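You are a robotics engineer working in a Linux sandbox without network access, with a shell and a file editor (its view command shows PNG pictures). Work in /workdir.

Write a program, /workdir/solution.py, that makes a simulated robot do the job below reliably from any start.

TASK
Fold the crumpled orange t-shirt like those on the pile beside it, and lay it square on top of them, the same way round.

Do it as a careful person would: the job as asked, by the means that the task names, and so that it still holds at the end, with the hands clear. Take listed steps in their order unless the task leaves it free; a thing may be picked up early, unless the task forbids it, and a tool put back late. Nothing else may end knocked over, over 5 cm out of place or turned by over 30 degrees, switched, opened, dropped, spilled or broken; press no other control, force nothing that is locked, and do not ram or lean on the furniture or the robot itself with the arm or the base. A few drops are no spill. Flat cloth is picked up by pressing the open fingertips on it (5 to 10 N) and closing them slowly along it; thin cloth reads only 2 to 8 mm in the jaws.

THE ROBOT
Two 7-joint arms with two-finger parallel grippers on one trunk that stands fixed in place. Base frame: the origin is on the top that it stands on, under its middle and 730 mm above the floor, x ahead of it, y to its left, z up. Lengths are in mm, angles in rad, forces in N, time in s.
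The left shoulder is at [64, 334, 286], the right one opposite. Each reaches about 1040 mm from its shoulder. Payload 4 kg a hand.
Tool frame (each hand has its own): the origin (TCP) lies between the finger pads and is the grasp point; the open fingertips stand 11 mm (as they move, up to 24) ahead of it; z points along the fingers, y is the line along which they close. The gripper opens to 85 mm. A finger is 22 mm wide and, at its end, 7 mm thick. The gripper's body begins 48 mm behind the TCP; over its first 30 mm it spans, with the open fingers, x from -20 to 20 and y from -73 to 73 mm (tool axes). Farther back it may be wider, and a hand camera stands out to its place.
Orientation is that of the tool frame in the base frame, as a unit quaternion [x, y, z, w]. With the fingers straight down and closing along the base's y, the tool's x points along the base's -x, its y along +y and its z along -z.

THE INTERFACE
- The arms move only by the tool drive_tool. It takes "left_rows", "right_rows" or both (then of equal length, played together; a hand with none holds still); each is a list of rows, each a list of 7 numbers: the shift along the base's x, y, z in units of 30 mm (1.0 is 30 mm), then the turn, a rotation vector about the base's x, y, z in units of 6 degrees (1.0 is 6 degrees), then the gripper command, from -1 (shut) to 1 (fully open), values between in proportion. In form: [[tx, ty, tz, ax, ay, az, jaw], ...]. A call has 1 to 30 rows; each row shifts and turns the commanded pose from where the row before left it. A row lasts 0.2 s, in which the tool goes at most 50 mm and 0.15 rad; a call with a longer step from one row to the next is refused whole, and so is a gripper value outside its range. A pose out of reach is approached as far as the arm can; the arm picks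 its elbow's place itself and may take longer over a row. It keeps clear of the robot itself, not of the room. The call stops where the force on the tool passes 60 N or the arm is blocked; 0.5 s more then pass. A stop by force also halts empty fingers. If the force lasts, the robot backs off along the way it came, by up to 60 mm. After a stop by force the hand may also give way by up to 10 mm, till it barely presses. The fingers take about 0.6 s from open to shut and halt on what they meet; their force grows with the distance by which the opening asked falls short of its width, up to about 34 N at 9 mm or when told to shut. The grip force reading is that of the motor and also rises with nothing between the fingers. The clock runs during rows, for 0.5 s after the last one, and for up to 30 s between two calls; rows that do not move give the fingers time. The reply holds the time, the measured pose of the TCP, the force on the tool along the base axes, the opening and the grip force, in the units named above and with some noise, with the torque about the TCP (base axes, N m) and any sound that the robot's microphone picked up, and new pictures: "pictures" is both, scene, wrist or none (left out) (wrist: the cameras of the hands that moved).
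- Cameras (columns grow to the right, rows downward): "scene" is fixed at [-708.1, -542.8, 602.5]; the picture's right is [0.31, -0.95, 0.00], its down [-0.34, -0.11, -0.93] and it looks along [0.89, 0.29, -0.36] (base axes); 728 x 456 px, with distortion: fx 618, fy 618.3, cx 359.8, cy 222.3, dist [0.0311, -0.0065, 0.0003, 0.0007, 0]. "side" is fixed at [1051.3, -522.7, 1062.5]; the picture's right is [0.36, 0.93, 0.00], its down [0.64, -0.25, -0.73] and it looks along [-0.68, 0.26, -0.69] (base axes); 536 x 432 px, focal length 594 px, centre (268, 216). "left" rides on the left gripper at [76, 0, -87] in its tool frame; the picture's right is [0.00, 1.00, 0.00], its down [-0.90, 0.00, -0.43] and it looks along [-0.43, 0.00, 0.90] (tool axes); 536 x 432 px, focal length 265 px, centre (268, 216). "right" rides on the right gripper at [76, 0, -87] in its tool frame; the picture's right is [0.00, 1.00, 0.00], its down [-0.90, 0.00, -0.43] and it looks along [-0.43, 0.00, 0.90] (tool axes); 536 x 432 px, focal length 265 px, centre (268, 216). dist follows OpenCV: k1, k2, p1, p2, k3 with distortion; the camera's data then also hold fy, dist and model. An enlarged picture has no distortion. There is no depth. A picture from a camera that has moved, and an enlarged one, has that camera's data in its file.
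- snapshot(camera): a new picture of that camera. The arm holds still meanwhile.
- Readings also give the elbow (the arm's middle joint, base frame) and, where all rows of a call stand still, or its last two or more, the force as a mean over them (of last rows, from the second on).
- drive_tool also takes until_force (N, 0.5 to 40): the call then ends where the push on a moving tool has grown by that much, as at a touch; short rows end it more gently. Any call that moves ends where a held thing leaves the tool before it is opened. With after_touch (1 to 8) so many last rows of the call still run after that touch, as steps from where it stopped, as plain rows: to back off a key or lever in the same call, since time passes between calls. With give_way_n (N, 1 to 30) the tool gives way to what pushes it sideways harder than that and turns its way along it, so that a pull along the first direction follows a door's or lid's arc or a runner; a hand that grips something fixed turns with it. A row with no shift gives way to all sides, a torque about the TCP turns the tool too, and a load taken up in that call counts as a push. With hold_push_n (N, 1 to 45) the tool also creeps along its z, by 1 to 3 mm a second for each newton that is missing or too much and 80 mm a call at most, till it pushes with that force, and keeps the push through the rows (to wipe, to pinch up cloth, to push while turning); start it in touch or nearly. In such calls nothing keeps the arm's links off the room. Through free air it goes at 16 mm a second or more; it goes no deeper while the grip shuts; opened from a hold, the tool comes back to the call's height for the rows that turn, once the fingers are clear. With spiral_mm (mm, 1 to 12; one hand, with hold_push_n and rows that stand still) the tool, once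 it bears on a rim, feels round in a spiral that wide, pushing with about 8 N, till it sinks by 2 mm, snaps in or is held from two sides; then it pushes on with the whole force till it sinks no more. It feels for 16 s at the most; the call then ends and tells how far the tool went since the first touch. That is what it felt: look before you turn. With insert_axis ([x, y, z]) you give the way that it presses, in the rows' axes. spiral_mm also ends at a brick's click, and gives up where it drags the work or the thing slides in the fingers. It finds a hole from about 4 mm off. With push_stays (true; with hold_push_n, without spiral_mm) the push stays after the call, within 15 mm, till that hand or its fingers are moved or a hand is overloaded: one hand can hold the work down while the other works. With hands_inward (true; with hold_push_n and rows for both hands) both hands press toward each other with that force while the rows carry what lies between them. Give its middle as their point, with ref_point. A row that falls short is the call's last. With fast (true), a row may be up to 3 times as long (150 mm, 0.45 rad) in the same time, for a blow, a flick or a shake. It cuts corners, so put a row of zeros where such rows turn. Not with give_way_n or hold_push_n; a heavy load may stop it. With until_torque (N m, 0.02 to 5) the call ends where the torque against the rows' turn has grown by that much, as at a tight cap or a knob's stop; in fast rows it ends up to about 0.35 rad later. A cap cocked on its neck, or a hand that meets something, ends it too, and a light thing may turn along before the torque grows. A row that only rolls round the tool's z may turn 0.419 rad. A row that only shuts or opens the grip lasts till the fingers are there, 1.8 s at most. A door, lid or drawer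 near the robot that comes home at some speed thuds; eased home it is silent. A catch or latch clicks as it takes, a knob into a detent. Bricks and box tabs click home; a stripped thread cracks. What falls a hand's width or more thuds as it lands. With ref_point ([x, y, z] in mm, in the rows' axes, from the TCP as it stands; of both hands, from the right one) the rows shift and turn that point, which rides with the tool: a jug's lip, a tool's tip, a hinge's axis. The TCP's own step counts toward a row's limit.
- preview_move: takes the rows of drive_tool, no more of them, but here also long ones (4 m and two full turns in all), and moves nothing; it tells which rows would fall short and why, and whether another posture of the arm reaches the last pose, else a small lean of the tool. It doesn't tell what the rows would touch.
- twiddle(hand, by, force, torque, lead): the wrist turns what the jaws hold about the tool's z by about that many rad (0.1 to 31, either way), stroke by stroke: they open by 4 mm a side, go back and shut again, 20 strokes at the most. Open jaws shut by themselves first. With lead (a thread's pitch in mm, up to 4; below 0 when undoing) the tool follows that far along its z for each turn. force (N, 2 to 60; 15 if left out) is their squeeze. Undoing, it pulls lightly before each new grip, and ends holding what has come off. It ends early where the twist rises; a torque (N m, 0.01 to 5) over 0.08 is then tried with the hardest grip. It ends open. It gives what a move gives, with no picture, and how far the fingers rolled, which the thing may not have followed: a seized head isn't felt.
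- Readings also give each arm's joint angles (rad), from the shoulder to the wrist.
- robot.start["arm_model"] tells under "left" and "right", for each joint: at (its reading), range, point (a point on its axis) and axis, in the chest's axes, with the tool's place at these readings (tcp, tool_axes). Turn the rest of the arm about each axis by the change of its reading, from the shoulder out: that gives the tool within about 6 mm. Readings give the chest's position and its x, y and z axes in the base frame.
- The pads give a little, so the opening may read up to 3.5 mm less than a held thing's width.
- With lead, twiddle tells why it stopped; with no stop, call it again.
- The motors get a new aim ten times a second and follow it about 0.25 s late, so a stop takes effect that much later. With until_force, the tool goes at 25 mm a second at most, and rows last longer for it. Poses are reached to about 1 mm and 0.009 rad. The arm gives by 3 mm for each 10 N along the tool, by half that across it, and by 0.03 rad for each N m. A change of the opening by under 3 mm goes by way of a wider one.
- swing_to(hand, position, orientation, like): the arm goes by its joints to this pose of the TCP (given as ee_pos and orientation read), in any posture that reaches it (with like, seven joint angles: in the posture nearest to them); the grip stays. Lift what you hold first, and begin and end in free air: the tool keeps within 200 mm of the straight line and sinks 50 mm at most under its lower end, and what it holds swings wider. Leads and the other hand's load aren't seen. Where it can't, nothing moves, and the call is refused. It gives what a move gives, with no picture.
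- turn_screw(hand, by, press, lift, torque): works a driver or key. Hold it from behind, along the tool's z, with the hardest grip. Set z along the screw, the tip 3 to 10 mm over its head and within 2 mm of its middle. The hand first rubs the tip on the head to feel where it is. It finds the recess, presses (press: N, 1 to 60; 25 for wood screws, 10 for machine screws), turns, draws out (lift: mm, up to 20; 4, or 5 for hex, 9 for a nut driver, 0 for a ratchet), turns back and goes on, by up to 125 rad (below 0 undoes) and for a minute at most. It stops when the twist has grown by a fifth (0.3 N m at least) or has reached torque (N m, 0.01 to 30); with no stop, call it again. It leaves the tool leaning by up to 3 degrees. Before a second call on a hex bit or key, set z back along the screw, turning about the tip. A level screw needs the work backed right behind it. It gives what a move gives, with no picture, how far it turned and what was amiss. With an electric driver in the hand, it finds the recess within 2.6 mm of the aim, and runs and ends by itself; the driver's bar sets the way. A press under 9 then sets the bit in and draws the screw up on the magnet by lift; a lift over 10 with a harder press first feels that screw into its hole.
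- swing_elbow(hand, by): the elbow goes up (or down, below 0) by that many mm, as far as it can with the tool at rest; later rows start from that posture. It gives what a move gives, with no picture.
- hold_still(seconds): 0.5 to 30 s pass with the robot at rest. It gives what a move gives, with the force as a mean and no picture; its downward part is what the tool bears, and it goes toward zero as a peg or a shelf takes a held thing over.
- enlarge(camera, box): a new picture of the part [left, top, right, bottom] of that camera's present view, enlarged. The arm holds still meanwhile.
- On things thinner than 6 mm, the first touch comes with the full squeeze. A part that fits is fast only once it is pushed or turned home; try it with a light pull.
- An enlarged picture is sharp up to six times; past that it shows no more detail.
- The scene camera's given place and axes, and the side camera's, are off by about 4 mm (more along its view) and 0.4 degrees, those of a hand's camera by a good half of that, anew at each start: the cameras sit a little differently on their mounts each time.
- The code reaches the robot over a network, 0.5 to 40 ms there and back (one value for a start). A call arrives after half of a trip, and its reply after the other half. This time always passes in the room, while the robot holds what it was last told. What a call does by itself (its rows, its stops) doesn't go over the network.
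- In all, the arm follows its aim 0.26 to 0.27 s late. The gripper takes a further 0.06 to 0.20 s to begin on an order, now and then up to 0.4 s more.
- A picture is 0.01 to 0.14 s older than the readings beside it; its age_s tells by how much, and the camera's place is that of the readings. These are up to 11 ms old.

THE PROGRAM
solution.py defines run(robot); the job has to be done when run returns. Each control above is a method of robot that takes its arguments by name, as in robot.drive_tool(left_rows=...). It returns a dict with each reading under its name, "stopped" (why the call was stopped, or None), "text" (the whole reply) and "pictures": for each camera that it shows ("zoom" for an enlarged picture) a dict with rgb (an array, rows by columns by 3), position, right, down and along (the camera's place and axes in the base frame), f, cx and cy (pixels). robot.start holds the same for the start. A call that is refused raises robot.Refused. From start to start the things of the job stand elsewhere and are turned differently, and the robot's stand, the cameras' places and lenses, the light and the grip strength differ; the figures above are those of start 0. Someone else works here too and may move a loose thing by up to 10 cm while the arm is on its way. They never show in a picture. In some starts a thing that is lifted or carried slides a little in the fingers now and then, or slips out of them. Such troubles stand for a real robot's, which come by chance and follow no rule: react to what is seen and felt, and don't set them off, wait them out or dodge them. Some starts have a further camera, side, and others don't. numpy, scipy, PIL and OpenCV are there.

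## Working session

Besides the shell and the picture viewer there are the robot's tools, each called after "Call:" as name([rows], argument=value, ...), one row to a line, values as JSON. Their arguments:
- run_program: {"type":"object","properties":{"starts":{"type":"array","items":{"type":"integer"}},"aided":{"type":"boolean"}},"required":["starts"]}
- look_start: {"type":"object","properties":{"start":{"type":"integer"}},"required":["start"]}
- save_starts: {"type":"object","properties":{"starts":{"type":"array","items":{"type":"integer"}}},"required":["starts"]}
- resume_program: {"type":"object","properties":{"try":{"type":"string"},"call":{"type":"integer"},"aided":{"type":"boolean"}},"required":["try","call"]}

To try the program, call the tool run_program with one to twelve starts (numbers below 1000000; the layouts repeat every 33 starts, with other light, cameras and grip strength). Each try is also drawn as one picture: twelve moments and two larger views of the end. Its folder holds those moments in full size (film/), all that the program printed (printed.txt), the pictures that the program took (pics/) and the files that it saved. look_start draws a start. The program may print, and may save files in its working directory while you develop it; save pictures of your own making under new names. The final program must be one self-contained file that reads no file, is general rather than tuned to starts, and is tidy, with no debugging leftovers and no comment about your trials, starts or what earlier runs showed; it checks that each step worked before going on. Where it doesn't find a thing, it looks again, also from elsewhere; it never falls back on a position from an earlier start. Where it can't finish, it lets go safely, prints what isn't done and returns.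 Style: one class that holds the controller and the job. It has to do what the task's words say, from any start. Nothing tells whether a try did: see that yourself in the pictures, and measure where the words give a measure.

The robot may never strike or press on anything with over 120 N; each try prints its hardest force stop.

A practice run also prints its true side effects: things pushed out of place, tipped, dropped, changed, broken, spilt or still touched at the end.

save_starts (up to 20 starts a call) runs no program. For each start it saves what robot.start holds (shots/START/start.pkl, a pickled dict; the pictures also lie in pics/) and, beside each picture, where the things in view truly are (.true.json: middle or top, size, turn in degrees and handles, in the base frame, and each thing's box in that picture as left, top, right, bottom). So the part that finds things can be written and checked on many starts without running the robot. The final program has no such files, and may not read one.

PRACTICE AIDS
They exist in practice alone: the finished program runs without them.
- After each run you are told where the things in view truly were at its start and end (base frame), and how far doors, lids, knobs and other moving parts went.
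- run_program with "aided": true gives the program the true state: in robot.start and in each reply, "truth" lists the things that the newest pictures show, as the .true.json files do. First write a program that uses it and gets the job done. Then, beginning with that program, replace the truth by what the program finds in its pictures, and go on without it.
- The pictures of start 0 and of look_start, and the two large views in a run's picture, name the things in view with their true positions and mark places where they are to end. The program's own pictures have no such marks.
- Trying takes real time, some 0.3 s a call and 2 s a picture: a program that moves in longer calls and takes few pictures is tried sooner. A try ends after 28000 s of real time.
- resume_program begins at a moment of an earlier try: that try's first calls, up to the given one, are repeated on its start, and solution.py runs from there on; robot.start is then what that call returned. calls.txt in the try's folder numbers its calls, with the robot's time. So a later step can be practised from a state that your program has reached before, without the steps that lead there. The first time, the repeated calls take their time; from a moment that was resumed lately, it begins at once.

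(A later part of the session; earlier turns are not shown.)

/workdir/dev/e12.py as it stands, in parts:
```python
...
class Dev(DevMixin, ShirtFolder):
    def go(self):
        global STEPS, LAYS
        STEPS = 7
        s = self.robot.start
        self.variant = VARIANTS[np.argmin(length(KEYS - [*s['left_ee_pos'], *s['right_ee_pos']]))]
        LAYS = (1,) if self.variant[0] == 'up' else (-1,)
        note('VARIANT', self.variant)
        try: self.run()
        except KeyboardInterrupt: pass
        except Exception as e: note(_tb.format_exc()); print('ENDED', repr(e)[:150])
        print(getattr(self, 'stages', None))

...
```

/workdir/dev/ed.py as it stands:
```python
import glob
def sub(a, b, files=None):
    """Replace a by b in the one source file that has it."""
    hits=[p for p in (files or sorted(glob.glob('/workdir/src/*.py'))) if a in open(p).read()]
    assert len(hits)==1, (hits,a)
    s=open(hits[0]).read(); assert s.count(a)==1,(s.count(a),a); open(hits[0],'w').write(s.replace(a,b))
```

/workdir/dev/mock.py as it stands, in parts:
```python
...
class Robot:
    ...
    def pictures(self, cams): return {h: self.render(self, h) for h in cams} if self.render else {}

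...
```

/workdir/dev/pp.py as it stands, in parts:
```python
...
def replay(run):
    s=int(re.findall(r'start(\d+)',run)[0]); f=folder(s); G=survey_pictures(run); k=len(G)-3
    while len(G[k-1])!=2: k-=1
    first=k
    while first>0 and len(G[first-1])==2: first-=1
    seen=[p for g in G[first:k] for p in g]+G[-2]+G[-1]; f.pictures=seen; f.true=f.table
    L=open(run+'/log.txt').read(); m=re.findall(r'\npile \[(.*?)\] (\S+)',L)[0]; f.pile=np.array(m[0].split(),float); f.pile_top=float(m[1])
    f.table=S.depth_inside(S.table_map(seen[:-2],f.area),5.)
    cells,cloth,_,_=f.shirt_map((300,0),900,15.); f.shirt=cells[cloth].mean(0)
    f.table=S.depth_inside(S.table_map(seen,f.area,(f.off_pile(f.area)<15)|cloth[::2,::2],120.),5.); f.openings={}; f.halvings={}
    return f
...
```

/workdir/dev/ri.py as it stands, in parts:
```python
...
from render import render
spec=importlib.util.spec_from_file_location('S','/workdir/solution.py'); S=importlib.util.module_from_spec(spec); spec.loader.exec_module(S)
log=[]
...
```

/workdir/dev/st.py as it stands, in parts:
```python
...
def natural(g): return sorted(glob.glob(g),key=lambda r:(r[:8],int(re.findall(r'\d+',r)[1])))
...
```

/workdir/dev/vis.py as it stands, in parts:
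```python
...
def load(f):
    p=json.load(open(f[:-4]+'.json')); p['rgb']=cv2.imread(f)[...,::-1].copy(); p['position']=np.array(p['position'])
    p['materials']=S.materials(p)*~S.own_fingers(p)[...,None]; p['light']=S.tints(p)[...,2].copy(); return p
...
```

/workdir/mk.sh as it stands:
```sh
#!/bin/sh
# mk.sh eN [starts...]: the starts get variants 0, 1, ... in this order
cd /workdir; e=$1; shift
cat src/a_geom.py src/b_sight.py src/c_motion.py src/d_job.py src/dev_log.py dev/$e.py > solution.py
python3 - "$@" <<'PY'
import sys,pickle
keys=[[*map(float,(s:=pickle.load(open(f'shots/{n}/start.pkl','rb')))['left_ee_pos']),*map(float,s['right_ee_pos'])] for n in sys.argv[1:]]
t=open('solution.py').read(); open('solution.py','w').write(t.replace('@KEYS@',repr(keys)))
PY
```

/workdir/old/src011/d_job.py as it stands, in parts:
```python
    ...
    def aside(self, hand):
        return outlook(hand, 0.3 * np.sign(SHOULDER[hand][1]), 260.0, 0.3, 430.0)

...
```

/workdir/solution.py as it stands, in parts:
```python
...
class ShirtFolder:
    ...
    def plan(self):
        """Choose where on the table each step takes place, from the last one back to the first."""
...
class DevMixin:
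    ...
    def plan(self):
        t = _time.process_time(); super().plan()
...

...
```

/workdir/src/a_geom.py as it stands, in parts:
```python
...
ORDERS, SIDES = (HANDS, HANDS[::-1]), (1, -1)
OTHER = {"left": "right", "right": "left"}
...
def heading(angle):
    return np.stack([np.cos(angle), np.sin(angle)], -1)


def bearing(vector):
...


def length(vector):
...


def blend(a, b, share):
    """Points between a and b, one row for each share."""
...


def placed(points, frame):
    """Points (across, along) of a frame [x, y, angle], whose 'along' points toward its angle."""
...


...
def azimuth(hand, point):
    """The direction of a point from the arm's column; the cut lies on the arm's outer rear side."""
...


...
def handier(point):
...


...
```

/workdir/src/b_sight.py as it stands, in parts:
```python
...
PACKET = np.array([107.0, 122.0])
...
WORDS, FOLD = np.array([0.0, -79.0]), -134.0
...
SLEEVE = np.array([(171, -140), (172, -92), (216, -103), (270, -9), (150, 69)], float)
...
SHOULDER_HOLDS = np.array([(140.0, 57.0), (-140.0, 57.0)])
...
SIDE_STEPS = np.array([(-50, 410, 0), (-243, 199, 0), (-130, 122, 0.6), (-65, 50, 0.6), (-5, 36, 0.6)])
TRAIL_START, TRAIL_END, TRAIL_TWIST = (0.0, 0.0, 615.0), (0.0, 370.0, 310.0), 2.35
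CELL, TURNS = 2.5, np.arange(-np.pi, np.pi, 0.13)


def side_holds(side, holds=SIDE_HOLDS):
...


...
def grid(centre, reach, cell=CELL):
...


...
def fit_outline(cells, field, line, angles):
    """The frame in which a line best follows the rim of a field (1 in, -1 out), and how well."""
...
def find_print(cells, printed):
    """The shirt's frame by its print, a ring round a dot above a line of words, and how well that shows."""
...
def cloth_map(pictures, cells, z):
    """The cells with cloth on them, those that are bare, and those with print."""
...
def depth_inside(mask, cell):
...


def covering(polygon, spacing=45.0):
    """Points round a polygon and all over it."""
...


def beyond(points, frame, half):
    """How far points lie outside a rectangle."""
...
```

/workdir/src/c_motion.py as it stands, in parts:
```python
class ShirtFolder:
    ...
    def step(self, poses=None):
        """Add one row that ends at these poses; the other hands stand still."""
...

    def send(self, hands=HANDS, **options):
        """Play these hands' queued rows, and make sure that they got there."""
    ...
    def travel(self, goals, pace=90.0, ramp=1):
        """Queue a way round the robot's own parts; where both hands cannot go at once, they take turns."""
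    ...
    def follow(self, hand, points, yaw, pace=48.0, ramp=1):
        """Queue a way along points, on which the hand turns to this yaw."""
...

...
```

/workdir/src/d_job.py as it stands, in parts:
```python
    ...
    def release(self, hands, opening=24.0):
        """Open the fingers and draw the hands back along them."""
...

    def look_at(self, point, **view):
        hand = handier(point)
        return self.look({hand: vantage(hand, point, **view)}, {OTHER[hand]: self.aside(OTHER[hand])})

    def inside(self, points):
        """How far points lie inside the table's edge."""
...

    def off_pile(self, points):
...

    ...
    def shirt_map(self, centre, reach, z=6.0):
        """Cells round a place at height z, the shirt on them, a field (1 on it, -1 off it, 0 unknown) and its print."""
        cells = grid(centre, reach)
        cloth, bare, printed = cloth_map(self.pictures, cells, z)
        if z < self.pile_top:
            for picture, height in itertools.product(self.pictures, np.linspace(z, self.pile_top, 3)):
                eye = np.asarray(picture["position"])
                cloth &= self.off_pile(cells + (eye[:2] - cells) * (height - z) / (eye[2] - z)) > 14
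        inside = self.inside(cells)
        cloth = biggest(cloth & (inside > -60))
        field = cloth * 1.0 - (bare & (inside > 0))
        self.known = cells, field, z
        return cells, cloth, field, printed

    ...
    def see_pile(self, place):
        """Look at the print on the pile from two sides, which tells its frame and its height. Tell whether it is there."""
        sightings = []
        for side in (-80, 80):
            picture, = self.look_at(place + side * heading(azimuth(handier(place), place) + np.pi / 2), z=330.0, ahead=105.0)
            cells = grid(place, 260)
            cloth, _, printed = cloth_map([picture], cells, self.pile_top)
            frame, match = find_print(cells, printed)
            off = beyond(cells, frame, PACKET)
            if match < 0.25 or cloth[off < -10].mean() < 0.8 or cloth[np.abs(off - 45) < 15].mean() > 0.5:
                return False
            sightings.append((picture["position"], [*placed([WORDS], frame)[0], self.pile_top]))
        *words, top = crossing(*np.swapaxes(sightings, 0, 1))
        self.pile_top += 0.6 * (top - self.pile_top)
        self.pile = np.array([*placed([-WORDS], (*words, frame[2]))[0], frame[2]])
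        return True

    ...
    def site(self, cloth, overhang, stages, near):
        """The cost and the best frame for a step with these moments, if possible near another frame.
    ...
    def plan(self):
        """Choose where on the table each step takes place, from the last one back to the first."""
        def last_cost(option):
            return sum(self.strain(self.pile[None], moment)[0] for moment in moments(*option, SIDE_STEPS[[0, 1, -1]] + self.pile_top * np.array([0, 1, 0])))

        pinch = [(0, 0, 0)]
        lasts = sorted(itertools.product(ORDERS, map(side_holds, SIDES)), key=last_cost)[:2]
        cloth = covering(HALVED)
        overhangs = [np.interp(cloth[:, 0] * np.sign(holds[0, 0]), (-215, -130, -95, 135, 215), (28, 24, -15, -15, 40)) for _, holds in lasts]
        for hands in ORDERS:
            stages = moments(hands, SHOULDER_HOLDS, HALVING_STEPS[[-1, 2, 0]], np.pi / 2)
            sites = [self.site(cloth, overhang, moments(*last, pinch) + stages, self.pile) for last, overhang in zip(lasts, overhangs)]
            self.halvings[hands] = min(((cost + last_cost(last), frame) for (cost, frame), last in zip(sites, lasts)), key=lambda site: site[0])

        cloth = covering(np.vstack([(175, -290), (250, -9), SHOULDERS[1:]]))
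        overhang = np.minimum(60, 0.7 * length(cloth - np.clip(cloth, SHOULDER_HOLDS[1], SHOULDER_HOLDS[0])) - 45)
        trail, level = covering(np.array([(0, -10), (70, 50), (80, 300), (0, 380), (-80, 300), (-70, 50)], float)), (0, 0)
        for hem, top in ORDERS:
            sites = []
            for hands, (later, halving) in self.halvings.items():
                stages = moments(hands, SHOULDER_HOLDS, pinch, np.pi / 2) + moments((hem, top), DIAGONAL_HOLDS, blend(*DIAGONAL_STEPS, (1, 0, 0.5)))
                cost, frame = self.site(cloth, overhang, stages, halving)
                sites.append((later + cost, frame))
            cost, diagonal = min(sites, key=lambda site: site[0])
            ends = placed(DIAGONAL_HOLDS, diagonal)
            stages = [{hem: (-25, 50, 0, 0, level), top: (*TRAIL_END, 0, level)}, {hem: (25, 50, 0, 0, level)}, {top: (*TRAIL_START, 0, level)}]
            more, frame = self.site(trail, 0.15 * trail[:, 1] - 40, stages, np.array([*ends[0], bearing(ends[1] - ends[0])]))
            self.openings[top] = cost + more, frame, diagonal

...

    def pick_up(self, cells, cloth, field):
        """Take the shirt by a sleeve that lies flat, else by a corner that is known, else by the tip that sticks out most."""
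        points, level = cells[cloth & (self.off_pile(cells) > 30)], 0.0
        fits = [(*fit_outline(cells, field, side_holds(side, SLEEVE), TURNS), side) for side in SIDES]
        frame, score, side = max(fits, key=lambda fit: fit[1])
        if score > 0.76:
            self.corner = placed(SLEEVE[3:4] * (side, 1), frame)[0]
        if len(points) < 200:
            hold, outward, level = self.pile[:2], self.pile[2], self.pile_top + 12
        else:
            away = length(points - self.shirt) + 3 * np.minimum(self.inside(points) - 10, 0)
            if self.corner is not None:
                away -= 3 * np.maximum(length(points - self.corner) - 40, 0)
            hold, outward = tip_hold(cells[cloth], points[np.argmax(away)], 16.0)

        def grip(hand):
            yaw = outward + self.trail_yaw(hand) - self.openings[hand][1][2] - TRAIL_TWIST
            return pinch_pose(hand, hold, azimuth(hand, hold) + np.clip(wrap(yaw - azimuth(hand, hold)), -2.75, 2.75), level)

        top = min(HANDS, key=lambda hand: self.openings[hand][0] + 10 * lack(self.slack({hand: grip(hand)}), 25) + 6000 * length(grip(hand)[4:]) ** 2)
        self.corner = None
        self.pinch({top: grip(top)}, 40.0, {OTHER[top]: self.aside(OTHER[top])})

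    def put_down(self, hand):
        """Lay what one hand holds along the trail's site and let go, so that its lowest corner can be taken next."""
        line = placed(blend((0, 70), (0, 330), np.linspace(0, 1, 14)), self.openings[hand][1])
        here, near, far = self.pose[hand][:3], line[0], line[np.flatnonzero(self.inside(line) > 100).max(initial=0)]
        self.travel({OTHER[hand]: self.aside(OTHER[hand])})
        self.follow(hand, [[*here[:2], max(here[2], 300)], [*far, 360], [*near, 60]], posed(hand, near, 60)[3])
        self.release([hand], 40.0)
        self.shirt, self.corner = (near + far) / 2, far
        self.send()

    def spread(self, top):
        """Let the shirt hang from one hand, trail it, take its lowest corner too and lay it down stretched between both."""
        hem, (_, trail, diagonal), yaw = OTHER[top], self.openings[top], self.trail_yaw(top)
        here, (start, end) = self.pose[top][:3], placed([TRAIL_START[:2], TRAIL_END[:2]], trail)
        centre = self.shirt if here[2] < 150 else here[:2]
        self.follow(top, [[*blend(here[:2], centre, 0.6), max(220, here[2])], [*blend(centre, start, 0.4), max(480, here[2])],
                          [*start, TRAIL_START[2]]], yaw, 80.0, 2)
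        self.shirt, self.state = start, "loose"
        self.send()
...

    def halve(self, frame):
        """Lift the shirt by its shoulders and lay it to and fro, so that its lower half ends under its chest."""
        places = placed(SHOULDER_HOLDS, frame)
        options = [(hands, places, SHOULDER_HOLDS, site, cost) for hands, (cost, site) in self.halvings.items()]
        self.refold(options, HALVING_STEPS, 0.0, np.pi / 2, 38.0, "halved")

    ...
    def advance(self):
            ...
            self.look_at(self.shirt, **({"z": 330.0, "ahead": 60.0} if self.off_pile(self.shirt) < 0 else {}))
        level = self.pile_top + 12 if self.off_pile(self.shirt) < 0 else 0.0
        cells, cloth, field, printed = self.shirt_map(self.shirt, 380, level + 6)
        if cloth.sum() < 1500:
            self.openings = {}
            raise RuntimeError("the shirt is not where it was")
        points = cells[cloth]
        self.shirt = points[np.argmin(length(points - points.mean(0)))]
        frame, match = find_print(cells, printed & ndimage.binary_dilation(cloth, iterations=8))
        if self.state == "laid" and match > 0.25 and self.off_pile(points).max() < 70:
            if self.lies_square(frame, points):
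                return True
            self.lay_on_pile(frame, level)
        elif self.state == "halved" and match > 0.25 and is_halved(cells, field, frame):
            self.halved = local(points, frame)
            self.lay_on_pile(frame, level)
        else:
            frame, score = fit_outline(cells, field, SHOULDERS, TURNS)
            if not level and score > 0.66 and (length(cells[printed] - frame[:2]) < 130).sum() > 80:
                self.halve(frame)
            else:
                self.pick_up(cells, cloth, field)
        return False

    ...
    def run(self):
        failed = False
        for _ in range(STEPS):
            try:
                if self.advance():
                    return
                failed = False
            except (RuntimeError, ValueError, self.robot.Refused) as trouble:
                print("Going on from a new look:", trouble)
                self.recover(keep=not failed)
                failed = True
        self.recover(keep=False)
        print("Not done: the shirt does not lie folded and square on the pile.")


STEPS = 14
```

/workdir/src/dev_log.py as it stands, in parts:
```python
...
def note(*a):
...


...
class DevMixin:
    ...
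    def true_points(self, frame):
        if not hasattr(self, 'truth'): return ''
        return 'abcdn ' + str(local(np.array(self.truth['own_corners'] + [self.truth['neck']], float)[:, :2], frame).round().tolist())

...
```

View /workdir/dev/o.png

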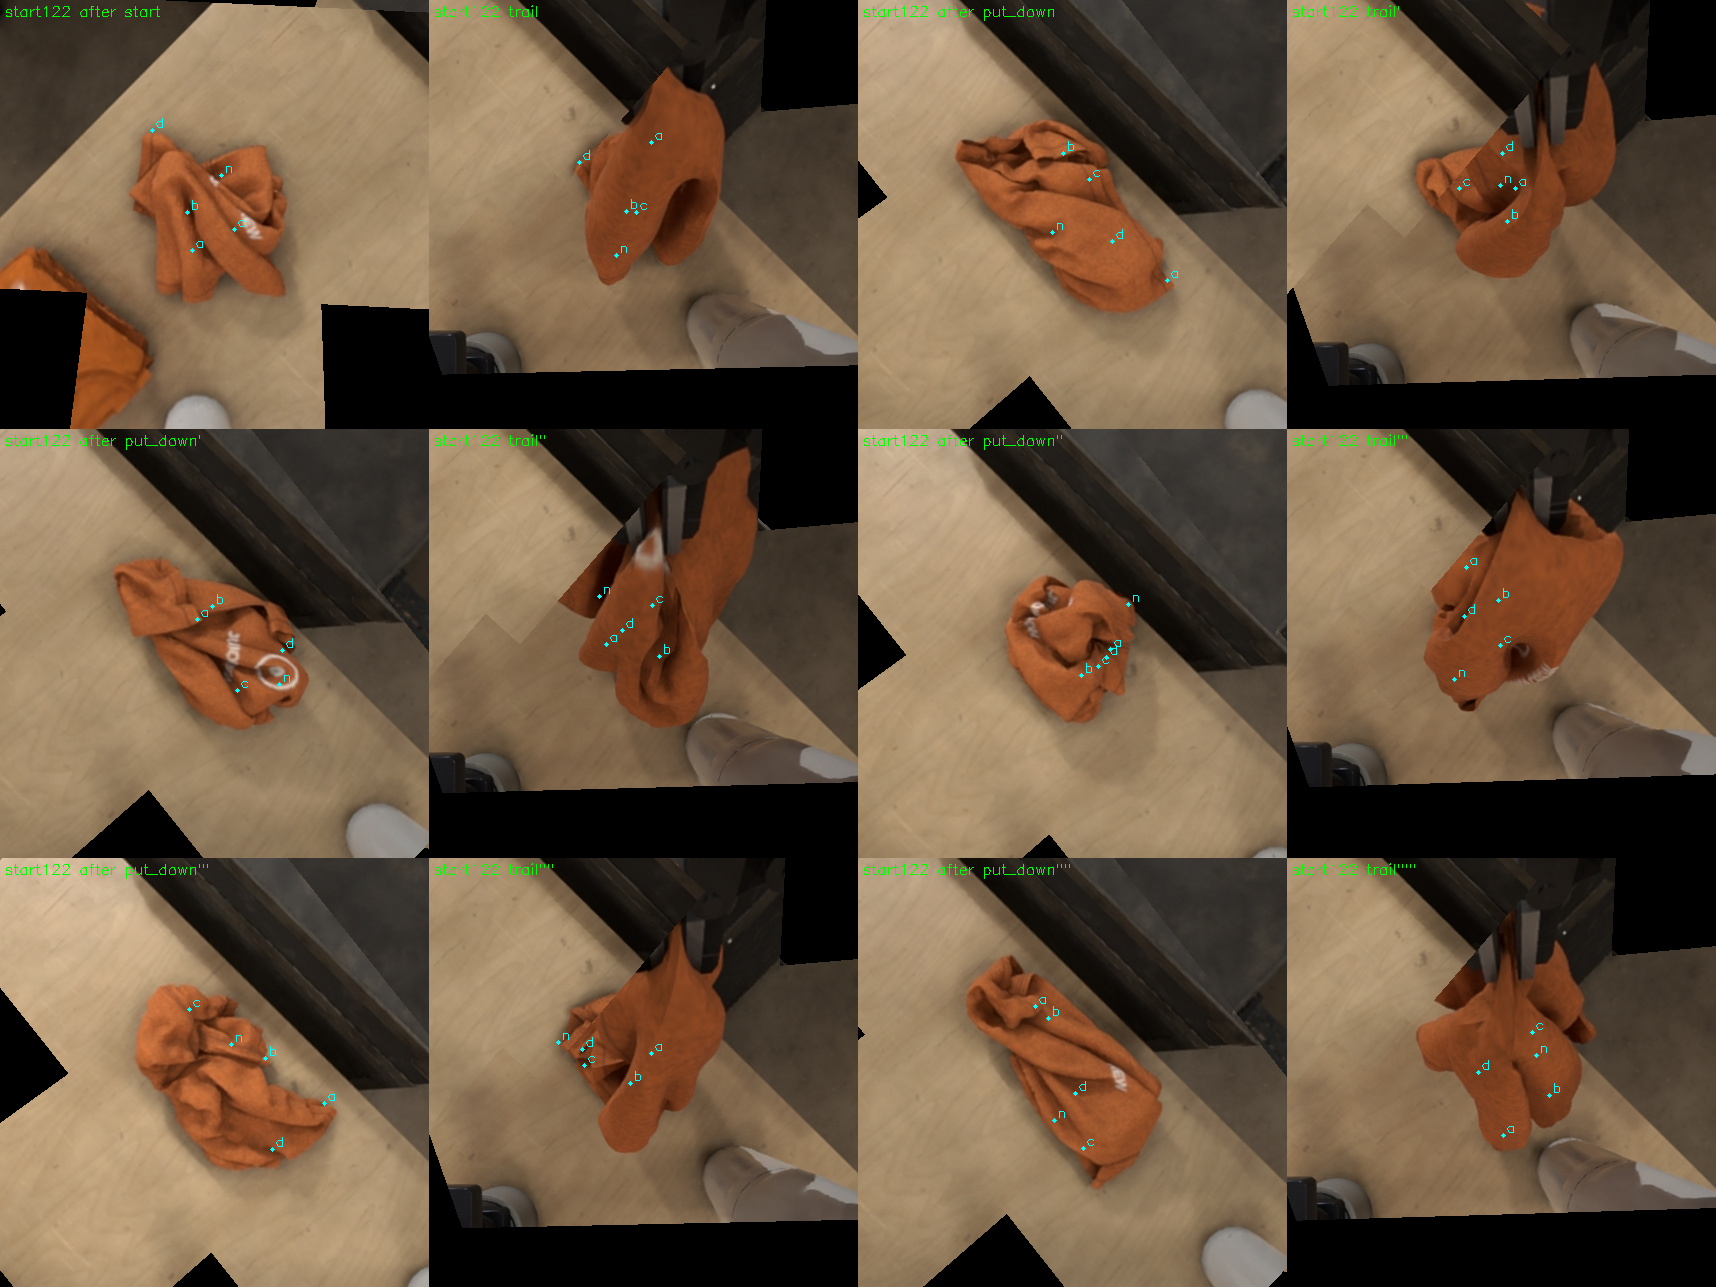

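```bash
cd /workdir; cat > dev/tp.py <<'EOF'
import sys,pickle,os; sys.path.insert(0,'dev')
from pp import *
out=[]
for run in [r for g in sys.argv[1:] for r in natural('runs/'+g)]:
    if '\nplans ' not in open(run+'/log.txt').read(): continue
    try: f=replay(run)
    except Exception as e: print(run,e); continue
    L=open(run+'/log.txt').read(); tr=eval(re.search(r'TRUTH (\{.*\})',L)[1]); d=np.array(tr['own_corners'][3][:2]); seen=f.pictures; row=[]
    for pics,z in ((seen[-1:],6),(seen,6),(seen[-1:],25),(seen,20)):
        f.pictures=pics; cells,cloth,field,pr=f.shirt_map(f.shirt,380,z); P=cells[cloth]; c=P.mean(0); r=S.length(P-c); near=S.length(P-d)<60
        row.append('%3.0f %+3.0f'%(r[near].max(),r[near].max()-r[~near].max()))
    eye=seen[-1]['position']; u=(d-tr['centre'][:2]); u=u/S.length(u); e=eye[:2]-tr['centre'][:2]
    print(run[5:].ljust(13),' | '.join(row),' eye along d %4.0f across %4.0f z %.0f'%(e@u,e@[-u[1],u[0]],eye[2]), re.search(r' w(\d\.\d) g',L)[1])
EOF
python3 dev/tp.py '019_*' '018_*' '017_*'
```

```text
019_start100  145  +3 | 141 +21 | 140  +4 | 137 +13  eye along d  -22 across   25 z 495 5.0
019_start101  147  +4 | 144  +2 | 141  +4 | 143  +5  eye along d    4 across    5 z 493 5.1
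019_start102  147  +6 | 144 +16 | 140  +5 | 140 +11  eye along d  -43 across  -28 z 494 5.4
019_start104  144  +4 | 143  +6 | 138  +3 | 138  +5  eye along d  -46 across   38 z 496 4.7
019_start108  147  +4 | 144  +6 | 140  +4 | 141  +7  eye along d  -14 across   63 z 499 4.9
019_start110  145  +4 | 138  +9 | 140  +3 | 136  +3  eye along d  -16 across  -19 z 493 4.9
019_start118  146  +3 | 139  +4 | 141  +4 | 137  +4  eye along d  -10 across    4 z 495 4.3
019_start120  146  +6 | 143  +7 | 140  +3 | 139  +2  eye along d  -25 across   56 z 497 3.7
019_start122  148  +3 | 140 +13 | 141  +2 | 140 +11  eye along d   67 across  -41 z 483 5.6
019_start123  146  +5 | 143  +4 | 141  +5 | 139  +3  eye along d  -18 across   37 z 489 3.5
019_start126  146  +6 | 141  +8 | 140  +4 | 138  +6  eye along d  -40 across   42 z 496 4.0
018_start0    143  +5 | 144  +5 | 139  +5 | 140  +4  eye along d  -28 across   48 z 496 2.8
018_start17   145  +3 | 142  +9 | 139  +3 | 135  +1  eye along d  -45 across   36 z 495 5.5
018_start24   147  +4 | 146  +5 | 140  +4 | 141  +5  eye along d  -14 across   38 z 491 4.6
018_start27   146  +3 | 140  +5 | 139  +3 | 140  +5  eye along d  -38 across   40 z 493 4.0
018_start33   145  +4 | 140  +0 | 140  +4 | 139  +2  eye along d  -32 across   44 z 495 4.7
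018_start34   145  +5 | 141 +16 | 139  +4 | 139 +11  eye along d  -19 across   18 z 494 3.7
018_start35   145  +4 | 142  -0 | 139  +3 | 140  +3  eye along d   10 across    4 z 492 4.7
018_start50   147  +4 | 142 +11 | 142  +5 | 141  +8  eye along d  -43 across   38 z 494 4.3
018_start57   148  +6 | 143 +10 | 142  +5 | 140  +7  eye along d  -16 across   43 z 494 2.9
018_start60   146  +5 | 140 +15 | 141  +4 | 141 +12  eye along d  -48 across   41 z 495 3.6
018_start62   146  +4 | 141 +18 | 141  +4 | 140 +12  eye along d   10 across   20 z 492 5.0
018_start70   146  +4 | 143  +5 | 140  +3 | 142  +5  eye along d  -30 across   53 z 495 4.8
017_start0    145  +6 | 144  +5 | 139  +5 | 140  +3  eye along d  -29 across   48 z 495 3.6
017_start3    147  +6 | 145 +13 | 141  +6 | 140 +10  eye along d  -43 across  -20 z 494 3.8
017_start14   147  +6 | 140  +8 | 141  +4 | 140  +5  eye along d  -37 across   48 z 494 3.1
017_start15   148  +6 | 143 +18 | 141  +4 | 140 +12  eye along d  -50 across    8 z 495 3.1
017_start16   145  +2 | 139  +7 | 140  +4 | 138  +7  eye along d  -42 across   41 z 490 3.6
017_start17   145  +4 | 142  +7 | 139  +3 | 136  +2  eye along d  -43 across   39 z 496 4.4
017_start20   148  +4 | 142  +7 | 141  +4 | 142  +7  eye along d  -27 across   53 z 494 5.6
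017_start21   148  +6 | 140  +4 | 141  +5 | 142  +5  eye along d  -25 across   54 z 495 3.9
017_start23   146  +2 | 139  +7 | 140  +3 | 130  -3  eye along d   62 across  -50 z 487 4.7
017_start25   145  +3 | 139  +2 | 141  +5 | 138  +3  eye along d  -22 across   53 z 496 4.5
017_start27   146  +4 | 140  +7 | 140  +3 | 140  +6  eye along d  -38 across   42 z 494 4.2
017_start29   146  +4 | 142 +17 | 139  +3 | 140 +10  eye along d   11 across   28 z 487 5.5
```

```bash
cd /workdir; cat > dev/tp.py <<'EOF'
import sys,pickle,os; sys.path.insert(0,'dev')
from pp import *
if not os.path.exists('/tmp/heaps.pkl'):
  out=[]
  for run in [r for g in ('019_*','018_*','017_*','016_*') for r in natural('runs/'+g)]:
    if '\nplans ' not in open(run+'/log.txt').read(): continue
    try: f=replay(run)
    except Exception as e: print(run,e); continue
    L=open(run+'/log.txt').read(); tr=eval(re.search(r'TRUTH (\{.*\})',L)[1]); d=np.array(tr['own_corners'][3][:2]); f.pictures=f.pictures[-1:]
    cells,cloth,field,pr=f.shirt_map(f.shirt,380); out.append((run,cells,cloth,pr,d))
  pickle.dump(out,open('/tmp/heaps.pkl','wb'))
H=pickle.load(open('/tmp/heaps.pkl','rb'))
print('print cells',sorted(int((pr&cloth).sum()) for _,_,cloth,pr,_ in H))
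for k in (0,8,12,16,20):
  for w in (0,.15,.3,.45):
    m=[]
    for run,cells,cloth,pr,d in H:
        P=cells[S.depth_inside(cloth,2.5)>k]; c=cells[cloth].mean(0)
        if (pr&cloth).any(): c=c+w*(cells[pr&cloth].mean(0)-c)
        r=S.length(P-c); near=S.length(P-d)<60; m.append(r[near].max()-r[~near].max())
    print(k,w,np.round(np.percentile(m,[0,10,50,100])))
EOF
python3 dev/tp.py
```

```text
print cells [78, 78, 79, 80, 81, 83, 85, 85, 86, 87, 87, 87, 89, 89, 89, 89, 90, 90, 91, 91, 92, 94, 94, 95, 95, 96, 96, 96, 97, 97, 97, 98, 99, 99, 99, 99, 100, 101, 103, 105, 105, 106, 107, 108, 111, 113, 125]
0 0 [2. 3. 4. 6.]
0 0.15 [10. 11. 12. 15.]
0 0.3 [16. 17. 18. 21.]
0 0.45 [14. 15. 17. 24.]
8 0 [2. 2. 4. 6.]
8 0.15 [ 9. 10. 11. 16.]
8 0.3 [15. 16. 18. 22.]
8 0.45 [13. 14. 17. 24.]
12 0 [2. 3. 4. 7.]
12 0.15 [ 9. 10. 12. 15.]
12 0.3 [15. 16. 18. 24.]
12 0.45 [13. 14. 17. 25.]
16 0 [ 3.  4.  6. 10.]
16 0.15 [11. 12. 14. 17.]
16 0.3 [15. 15. 17. 23.]
16 0.45 [12. 13. 16. 23.]
20 0 [-9.  5.  7. 11.]
20 0.15 [ 0. 12. 15. 18.]
20 0.3 [ 2. 14. 16. 23.]
20 0.45 [ 1. 12. 14. 22.]
```

```bash
cd /workdir; python3 - <<'EOF'
import sys; sys.path.insert(0,'dev')
from ed import sub
J=['src/d_job.py']
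sub('''    def look_at(self, point, **view):
        hand = handier(point)
''','''    def look_at(self, point, hand=None, **view):
        hand = hand or handier(point)
''')
sub('''        sightings = []
        for side in (-80, 80):
            picture, = self.look_at(place + side * heading(azimuth(handier(place), place) + np.pi / 2), z=330.0, ahead=105.0)
            cells = grid(place, 260)
            cloth, _, printed = cloth_map([picture], cells, self.pile_top)
            frame, match = find_print(cells, printed)
            off = beyond(cells, frame, PACKET)
            if match < 0.25 or cloth[off < -10].mean() < 0.8 or cloth[np.abs(off - 45) < 15].mean() > 0.5:
                return False
            sightings.append((picture["position"], [*placed([WORDS], frame)[0], self.pile_top]))
        *words, top''','''        hand, cells, sightings = handier(place), grid(place, 260), []
        for views, side in enumerate((-80, 80, 0)):
            picture, = self.look_at(place + side * heading(azimuth(hand, place) + np.pi / 2), hand, z=330.0, ahead=80.0)
            cloth, _, printed = cloth_map([picture], cells, self.pile_top)
            frame, match = find_print(cells, printed)
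            off = beyond(cells, frame, PACKET)
            if match > 0.25 and cloth[off < -10].mean() > 0.8 and cloth[np.abs(off - 45) < 15].mean() < 0.5:
                sightings.append((picture["position"], [*placed([WORDS], frame)[0], self.pile_top]))
            if len(sightings) == 2:
                break
            if len(sightings) < views:
                return False
        *words, top''')
sub('''    def pick_up(self, cells, cloth, field):
        """Take the shirt by a sleeve that lies flat, else by a corner that is known, else by the tip that sticks out most."""
        points, level = cells[cloth & (self.off_pile(cells) > 30)], 0.0
        fits = [(*fit_outline(cells, field, side_holds(side, SLEEVE), TURNS), side) for side in SIDES]
        frame, score, side = max(fits, key=lambda fit: fit[1])
        if score > 0.76:
            self.corner = placed(SLEEVE[3:4] * (side, 1), frame)[0]
''','''    def pick_up(self, cells, cloth, field, printed):
        """Take the shirt by a sleeve that lies flat or a corner that is known, else by the tip that sticks out most, away from the print.

        The sleeve on the side of the diagonal's hold comes first, since it brings the shoulders on top.
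        """
        points, level = cells[cloth & (self.off_pile(cells) > 30)], 0.0
        for side in SIDES:
            frame, score = fit_outline(cells, field, side_holds(side, SLEEVE), TURNS)
            if score > 0.76 and (side < 0 or self.corner is None):
                self.corner = placed(SLEEVE[3:4] * (side, 1), frame)[0]
''')
sub('''            away = length(points - self.shirt) + 3 * np.minimum(self.inside(points) - 10, 0)
''','''            middle = blend(self.shirt, np.vstack([self.shirt, cells[printed]]).mean(0), 0.3)
            away = length(points - middle) + 3 * np.minimum(self.inside(points) - 10, 0)
''')
s=open(J[0]).read(); a=s.index('    def put_down(self, hand):'); b=s.index('    def spread(self, top):')
s=s[:a]+'''    def put_down(self, hand):
        """Let the shirt hang free from one hand and lay it down in a line, so that its lowest corner can be taken next."""
        stages = [{hand: (*place, 0, (0, 0))} for place in (REST_END, (0, 60, 0), REST_START)]
        here, (_, site) = self.pose[hand][:3], self.site(covering(TRAIL), -50, stages, self.openings[hand][1])
        start, end = placed([REST_START[:2], REST_END[:2]], site)
        self.travel({OTHER[hand]: self.aside(OTHER[hand])})
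        self.follow(hand, [[*blend(here[:2], start, 0.3), max(here[2], 450)], [*start, REST_START[2]]], azimuth(hand, start), 65.0, 2)
        self.shirt, self.corner = (start + end) / 2, start
        self.send()
        self.follow(hand, [[*end, REST_END[2]]], azimuth(hand, end))
        self.release([hand], 40.0)
        self.send()

'''+s[b:]
open(J[0],'w').write(s)
sub('''        trail, level = covering(np.array([(0, -10), (70, 50), (80, 300), (0, 380), (-80, 300), (-70, 50)], float)), (0, 0)
''','''        trail, level = covering(TRAIL), (0, 0)
''')
sub('''TRAIL_START, TRAIL_END, TRAIL_TWIST = (0.0, 0.0, 615.0), (0.0, 370.0, 310.0), 2.35
''','''# The ground that a shirt covers when one hand trails it, and that hand's way: to hand a corner over, or to put it down.
TRAIL = np.array([(0, -10), (70, 50), (80, 300), (0, 380), (-80, 300), (-70, 50)], float)
TRAIL_START, TRAIL_END, TRAIL_TWIST = (0.0, 0.0, 615.0), (0.0, 370.0, 310.0), 2.35
REST_START, REST_END = (0.0, -20.0, 490.0), (0.0, 340.0, 130.0)
''')
sub('''    def halve(self, frame):
        """Lift the shirt by its shoulders and lay it to and fro, so that its lower half ends under its chest."""
        places = placed(SHOULDER_HOLDS, frame)
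''','''    def halve(self, frame, face):
        """Lift the shirt by its shoulders and lay it to and fro, so that its lower half ends under its chest.

        Where it lies on its face (face -1), it is laid the other way round.
        """
        places = placed(SHOULDER_HOLDS[::face], frame)
''')
sub('''        frame, match = find_print(cells, printed & ndimage.binary_dilation(cloth, iterations=8))
        if self.state''','''        printed &= ndimage.binary_dilation(cloth, iterations=8)
        frame, match = find_print(cells, printed)
        if self.state''',J)
sub('''            if not level and score > 0.66 and (length(cells[printed] - frame[:2]) < 130).sum() > 80:
                self.halve(frame)
            else:
                self.pick_up(cells, cloth, field)
''','''            chest = (length(cells[printed] - frame[:2]) < 130).sum()
            if not level and score > 0.66 and chest > 80:
                self.halve(frame, 1)
            elif not level and score > 0.72 and chest < 15:
                self.halve(frame, -1)
            else:
                self.pick_up(cells, cloth, field, printed)
''')
sub("\n\n\nSTEPS = 14\n","\n")
sub("CELL, TURNS = 2.5, np.arange(-np.pi, np.pi, 0.13)\n","CELL, TURNS = 2.5, np.arange(-np.pi, np.pi, 0.13)\nMOST_STEPS = 24\n")
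sub("range(STEPS)","range(MOST_STEPS)")
EOF
tail -5 src/d_job.py; ./mk.sh e14; python3 dev/vis.py 'runs/016_*,runs/019_*' | grep -v "after halve\|after start" | head -70
```

```text
                print("Going on from a new look:", trouble)
                self.recover(keep=not failed)
                failed = True
        self.recover(keep=False)
        print("Not done: the shirt does not lie folded and square on the pile.")
016_start1   after spread     sh 0.85 print  323 ['0.87 c  5', '0.60 c  8']
016_start2   after spread     sh 0.88 print  590 ['0.86 c 10', '0.60 c 12']
016_start4   after spread     sh 0.88 print  335 ['0.87 c 11', '0.60 c 13']
016_start4   after spread'    sh 0.63 print  462 ['0.54 d 27', '0.48 d 55']
016_start5   after spread     sh 0.80 print    0 ['0.53 d 35', '0.53 d 42']
016_start5   after spread'    sh 0.63 print    0 ['0.55 d 70', '0.65 c 29']
016_start6   after spread     sh 0.89 print  348 ['0.90 c  9', '0.60 c 11']
016_start8   after spread     sh 0.77 print    0 ['0.52 d 17', '0.54 d 45']
016_start8   after spread'    sh 0.50 print    0 ['0.56 d 59', '0.45 a 23']
016_start9   after spread     sh 0.89 print  407 ['0.87 c 10', '0.58 c 13']
016_start10  after spread     sh 0.79 print    0 ['0.59 c  8', '0.88 c  5']
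016_start10  after spread'    sh 0.48 print    0 ['0.69 a  4', '0.69 a  5']
016_start10  after pick_up    sh 0.49 print    0 ['0.66 b 86', '0.68 a  6']
016_start11  after spread     sh 0.70 print  323 ['0.68 c 32', '0.56 c 25']
016_start12  after spread     sh 0.63 print    0 ['0.50 d 53', '0.53 d 43']
016_start12  after spread'    sh 0.45 print  182 ['0.63 c 18', '0.63 c 18']
016_start12  after pick_up    sh 0.44 print  179 ['0.62 c 18', '0.62 c 17']
016_start13  after spread     sh 0.82 print  319 ['0.87 c  6', '0.60 c 10']
016_start19  after spread     sh 0.92 print  528 ['0.88 c  3', '0.59 c  7']
019_start100 after spread     sh 0.90 print  431 ['0.82 c 16', '0.60 c 17']
019_start101 after spread     sh 0.83 print  369 ['0.63 c 18', '0.52 d 52']
019_start102 after spread     sh 0.90 print  425 ['0.77 c 24', '0.54 d 38']
019_start104 after spread     sh 0.88 print  462 ['0.53 d 34', '0.54 d 21']
019_start108 after spread     sh 0.86 print  267 ['0.49 d 53', '0.52 d 66']
019_start110 after spread     sh 0.84 print  296 ['0.83 c 16', '0.60 c 14']
019_start118 after spread     sh 0.87 print  467 ['0.89 c 10', '0.55 d 22']
019_start120 after spread     sh 0.89 print  385 ['0.51 d 40', '0.53 d 57']
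019_start122 after put_down   sh 0.44 print    0 ['0.51 a 11', '0.51 b142']
019_start122 after put_down'  sh 0.51 print  307 ['0.50 d 82', '0.55 c 92']
019_start122 after put_down'' sh 0.38 print   88 ['0.54 b 72', '0.60 b 79']
019_start122 after put_down''' sh 0.45 print    0 ['0.64 c 60', '0.59 c 62']
019_start122 after put_down'''' sh 0.43 print   85 ['0.56 a109', '0.63 c 56']
019_start123 after spread     sh 0.73 print  331 ['0.80 c  8', '0.61 c 11']
019_start126 after spread     sh 0.89 print  407 ['0.48 d 32', '0.50 d 42']
```

```bash
cd /workdir; python3 - <<'EOF'
import sys; sys.path.insert(0,'dev')
from ed import sub
sub('''            chest = (length(cells[printed] - frame[:2]) < 130).sum()
            if not level and score > 0.66 and chest > 80:
                self.halve(frame, 1)
            elif not level and score > 0.72 and chest < 15:
                self.halve(frame, -1)
''','''            if not level and score > 0.66:
                self.halve(frame, 1 if (length(cells[printed] - frame[:2]) < 130).sum() > 40 else -1)
''')
EOF
cat > dev/e15.py <<'EOF'


KEYS = @KEYS@
PLAN = ['fold', 'fold', 'lobe', 'drop', 'drop', 'spread top', 'spread top', 'spread hem', 'halve left', 'halve right', 'lay_on_pile left', 'lay_on_pile right']
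_tip_hold = tip_hold


class Dev(DevMixin, ShirtFolder):
    def go(self):
        key = np.array([*self.robot.start['left_ee_pos'], *self.robot.start['right_ee_pos']], float)
        self.variant = PLAN[int(np.argmin(length(np.array(KEYS) - key)))]; print(self.variant); note('VARIANT', self.variant)
        try: self.run()
        except KeyboardInterrupt: pass
        except Exception as e: note(_tb.format_exc()); print('ENDED', repr(e)[:150])
        print(getattr(self, 'stages', None))

    def advance(self):
        if _time.time() - self._t0 > 4000: raise KeyboardInterrupt
        return super().advance()

    def lay_on_pile(self, *a):
        if self.variant == 'done': raise KeyboardInterrupt
        DevMixin.lay_on_pile(self, *a)

    def pick_up(self, cells, cloth, field, printed):
        if self.variant in ('fold', 'lobe'):
            p = cells[cloth]; toward = bearing(cells[printed].mean(0) - self.shirt) + (-0.4 if self.variant == 'fold' else -1.4)
            self.corner = p[np.argmax(p @ heading(toward))]; self.variant = 'done'
        DevMixin.pick_up(self, cells, cloth, field, printed)

    def let_go(self, hand):
        self.variant = 'done'; note('FORCED SLIP', hand)
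        self.jaw[hand] = 25.0; self.step(); self.step(); self.step(); self.send()

    def spread(self, top):
        self.top = top
        DevMixin.spread(self, top)

    def check_hold(self, *hands):
        stage, _, who = self.variant.partition(' ')
        if self.variant == 'drop': self.let_go(hands[0])
        elif stage == self.stage and len(hands) == 2: self.let_go({'top': self.top, 'hem': OTHER[self.top]}.get(who, who))
        super().check_hold(*hands)


def run(robot):
    Dev(robot).go()
EOF
python3 - <<'EOF'
import sys; sys.path.insert(0,'/workdir/dev')
for n in (136,134,151,137,149,140,139+14,141,142,138,144,146): print(n,n%33,end='; ')
EOF
```

```text
136 4; 134 2; 151 19; 137 5; 149 17; 140 8; 153 21; 141 9; 142 10; 138 6; 144 12; 146 14; 
```

Call:
save_starts(starts=[136,134,151,137,149,140,153,141,142,138,144,146])

```text
shots/136: start.pkl, pics/000_scene.true.json, pics/000_right.true.json, pics/000_left.true.json, pics/000_side.true.json
shots/134: start.pkl, pics/000_scene.true.json, pics/000_right.true.json, pics/000_left.true.json, pics/000_side.true.json
shots/151: start.pkl, pics/000_scene.true.json, pics/000_right.true.json, pics/000_left.true.json, pics/000_side.true.json
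shots/137: start.pkl, pics/000_scene.true.json, pics/000_right.true.json, pics/000_left.true.json, pics/000_side.true.json
shots/149: start.pkl, pics/000_scene.true.json, pics/000_right.true.json, pics/000_left.true.json, pics/000_side.true.json
shots/140: start.pkl, pics/000_scene.true.json, pics/000_right.true.json, pics/000_left.true.json, pics/000_side.true.json
shots/153: start.pkl, pics/000_scene.true.json, pics/000_right.true.json, pics/000_left.true.json, pics/000_side.true.json
shots/141: start.pkl, pics/000_scene.true.json, pics/000_right.true.json, pics/000_left.true.json, pics/000_side.true.json
shots/142: start.pkl, pics/000_scene.true.json, pics/000_right.true.json, pics/000_left.true.json, pics/000_side.true.json
shots/138: start.pkl, pics/000_scene.true.json, pics/000_right.true.json, pics/000_left.true.json, pics/000_side.true.json
shots/144: start.pkl, pics/000_scene.true.json, pics/000_right.true.json, pics/000_left.true.json, pics/000_side.true.json
shots/146: start.pkl, pics/000_scene.true.json, pics/000_right.true.json, pics/000_left.true.json, pics/000_side.true.json
```

```bash
cd /workdir; ./mk.sh e15 136 134 151 137 149 140 153 141 142 138 144 146; cat > dev/x2.py <<'EOF'
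import sys,re; sys.path.insert(0,'dev')
from pp import *
for run in ['runs/019_start%d'%n for n in (123,126,101,100,122,102,104)]+['runs/018_start17']:
    f=replay(run); f.plan()
    for hand in S.HANDS:
        stages=[{hand:(*place,0,(0,0))} for place in (S.REST_END,(0,60,0),S.REST_START)]; t=time.process_time()
        c,site=f.site(S.covering(S.TRAIL),-50,stages,f.openings[hand][1]); P=S.placed([(0,0),(0,170),(0,340)],site)
        print(run[9:],hand,round(c),site.round(1),f.openings[hand][1].round(1),'inside',f.inside(P).round(),'off pile',f.off_pile(P).round(),'%.1f'%(time.process_time()-t))
EOF
python3 dev/x2.py & sed 's/^        key = np.array.*/        import os/; s/PLAN\[int(np.argmin(length(np.array(KEYS) - key)))\]/os.environ["V"]/' solution.py > /tmp/sol_v.py; sed "s#/workdir/solution.py#/tmp/sol_v.py#" dev/ri.py > /tmp/ri_v.py; for v in fold drop "spread top" "lay_on_pile left"; do V="$v" timeout 200 python3 /tmp/ri_v.py 4 2>&1 | tail -4 | cut -c1-300; done; wait
```

```text
  ret = um.true_divide(
fold
['pick_up', 'spread', 'halve']
start 4: t=74 awake=46 calls=27 wall=8 {(1, 23): -24, (2, 23): -23} [(10, (24, 23), 0.52, 137), (29, (63, 61), 0.08, 198)]
drop
Going on from a new look: the cloth slipped out of the fingers
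['pick_up', 'spread', 'pick_up', 'spread', 'put_down', 'pick_up', 'spread', 'halve']
start 4: t=118 awake=90 calls=44 wall=10 {(1, 23): -24, (2, 23): -23} [(14, (24, 23), 0.48, 149), (29, (63, 61), 0.08, 198)]
start123 left 4451 [ 220.  -348.     1.8] [ 333.  -235.     2.3] inside [ 37. 179. 319.] off pile [281. 187.  94.] 0.1
start123 right 6745 [151.   14.   -1.4] [193.  -25.   -1.6] inside [329. 199.  56.] off pile [ 80. 165. 258.] 0.1
start126 left 1387 [ 380.  -274.     2.7] [373.  139.    2.3] inside [ 75. 234. 164.] off pile [113. 165. 235.] 0.1
start126 right 608 [ 396.  -281.     2.8] [ 396.  -223.    -2.4] inside [ 59. 210. 168.] off pile [107. 177. 255.] 0.1
start101 left 427 [ 384.  -203.     2.3] [ 313.  -185.     2.1] inside [106. 219. 332.] off pile [343. 216.  92.] 0.1
start101 right 43 [376.   26.   -1.8] [396.  -18.   -1.8] inside [114. 156. 102.] off pile [114. 279. 443.] 0.1
start100 left 2 [111.   57.    0.4] [103.   60.    0.4] inside [171. 298. 230.] off pile [494. 390. 344.] 0.1
start100 right 154 [372.   96.   -2.1] [434.  107.   -2.1] inside [208. 162. 116.] off pile [415. 560. 716.] 0.1
start122 left 5 [115.   53.    0.5] [96.  64.   0.5] inside [259. 309. 243.] off pile [318. 252. 283.] 0.1
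start122 right 134 [403.   41.   -2.6] [462.   45.   -2.3] inside [147. 189. 172.] off pile [398. 424. 509.] 0.1
start102 left 86 [419.  -17.    2.7] [407.  -76.    2.6] inside [267. 321. 176.] off pile [321. 485. 652.] 0.1
start102 right 19 [ 466.  -165.    -2.2] [ 485.  -146.    -2.2] inside [339. 282. 115.] off pile [199. 290. 431.] 0.1
start104 left 330 [ 427.  -121.     2.6] [ 325.  -130.     2.2] inside [163. 307. 200.] off pile [262. 172. 161.] 0.1
start104 right 67 [416.  13.  -2.] [435. -37.  -2.] inside [174. 242.  96.] off pile [128. 284. 440.] 0.1
start17 left 28 [182.  -98.    1.3] [ 185.  -141.     1.4] inside [237. 245.  97.] off pile [151. 167. 250.] 0.1
start17 right 50 [ 373.  -236.    -2.3] [ 396.  -227.    -2.3] inside [153. 140. 111.] off pile [ 89. 259. 428.] 0.1
spread top
Going on from a new look: the cloth slipped out of the fingers
['pick_up', 'spread', 'spread', 'halve']
start 4: t=101 awake=73 calls=36 wall=10 {(1, 23): -24, (2, 23): -23} [(10, (24, 23), 0.53, 136), (0, (24, 23), 0.72, 169), (29, (63, 61), 0.08, 198)]
lay_on_pile left
Going on from a new look: the cloth slipped out of the fingers
['pick_up', 'spread', 'halve', 'lay_on_pile', 'spread', 'put_down', 'pick_up', 'spread', 'put_down', 'pick_up', 'spread', 'halve']
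start 4: t=181 awake=153 calls=68 wall=16 {(1, 23): -24, (2, 23): -23, (33, 2): -42} [(10, (24, 23), 0.53, 136), (29, (63, 61), 0.08, 198), (26, (12, 43), 0.64, 257), (14, (24, 23), 0.48, 151), (29, (63, 61), 0.08, 198)]
```

```bash
cd /workdir; cp -r src old/src020; grep -c "KEYS = \[\[" solution.py
```

```text
1
```

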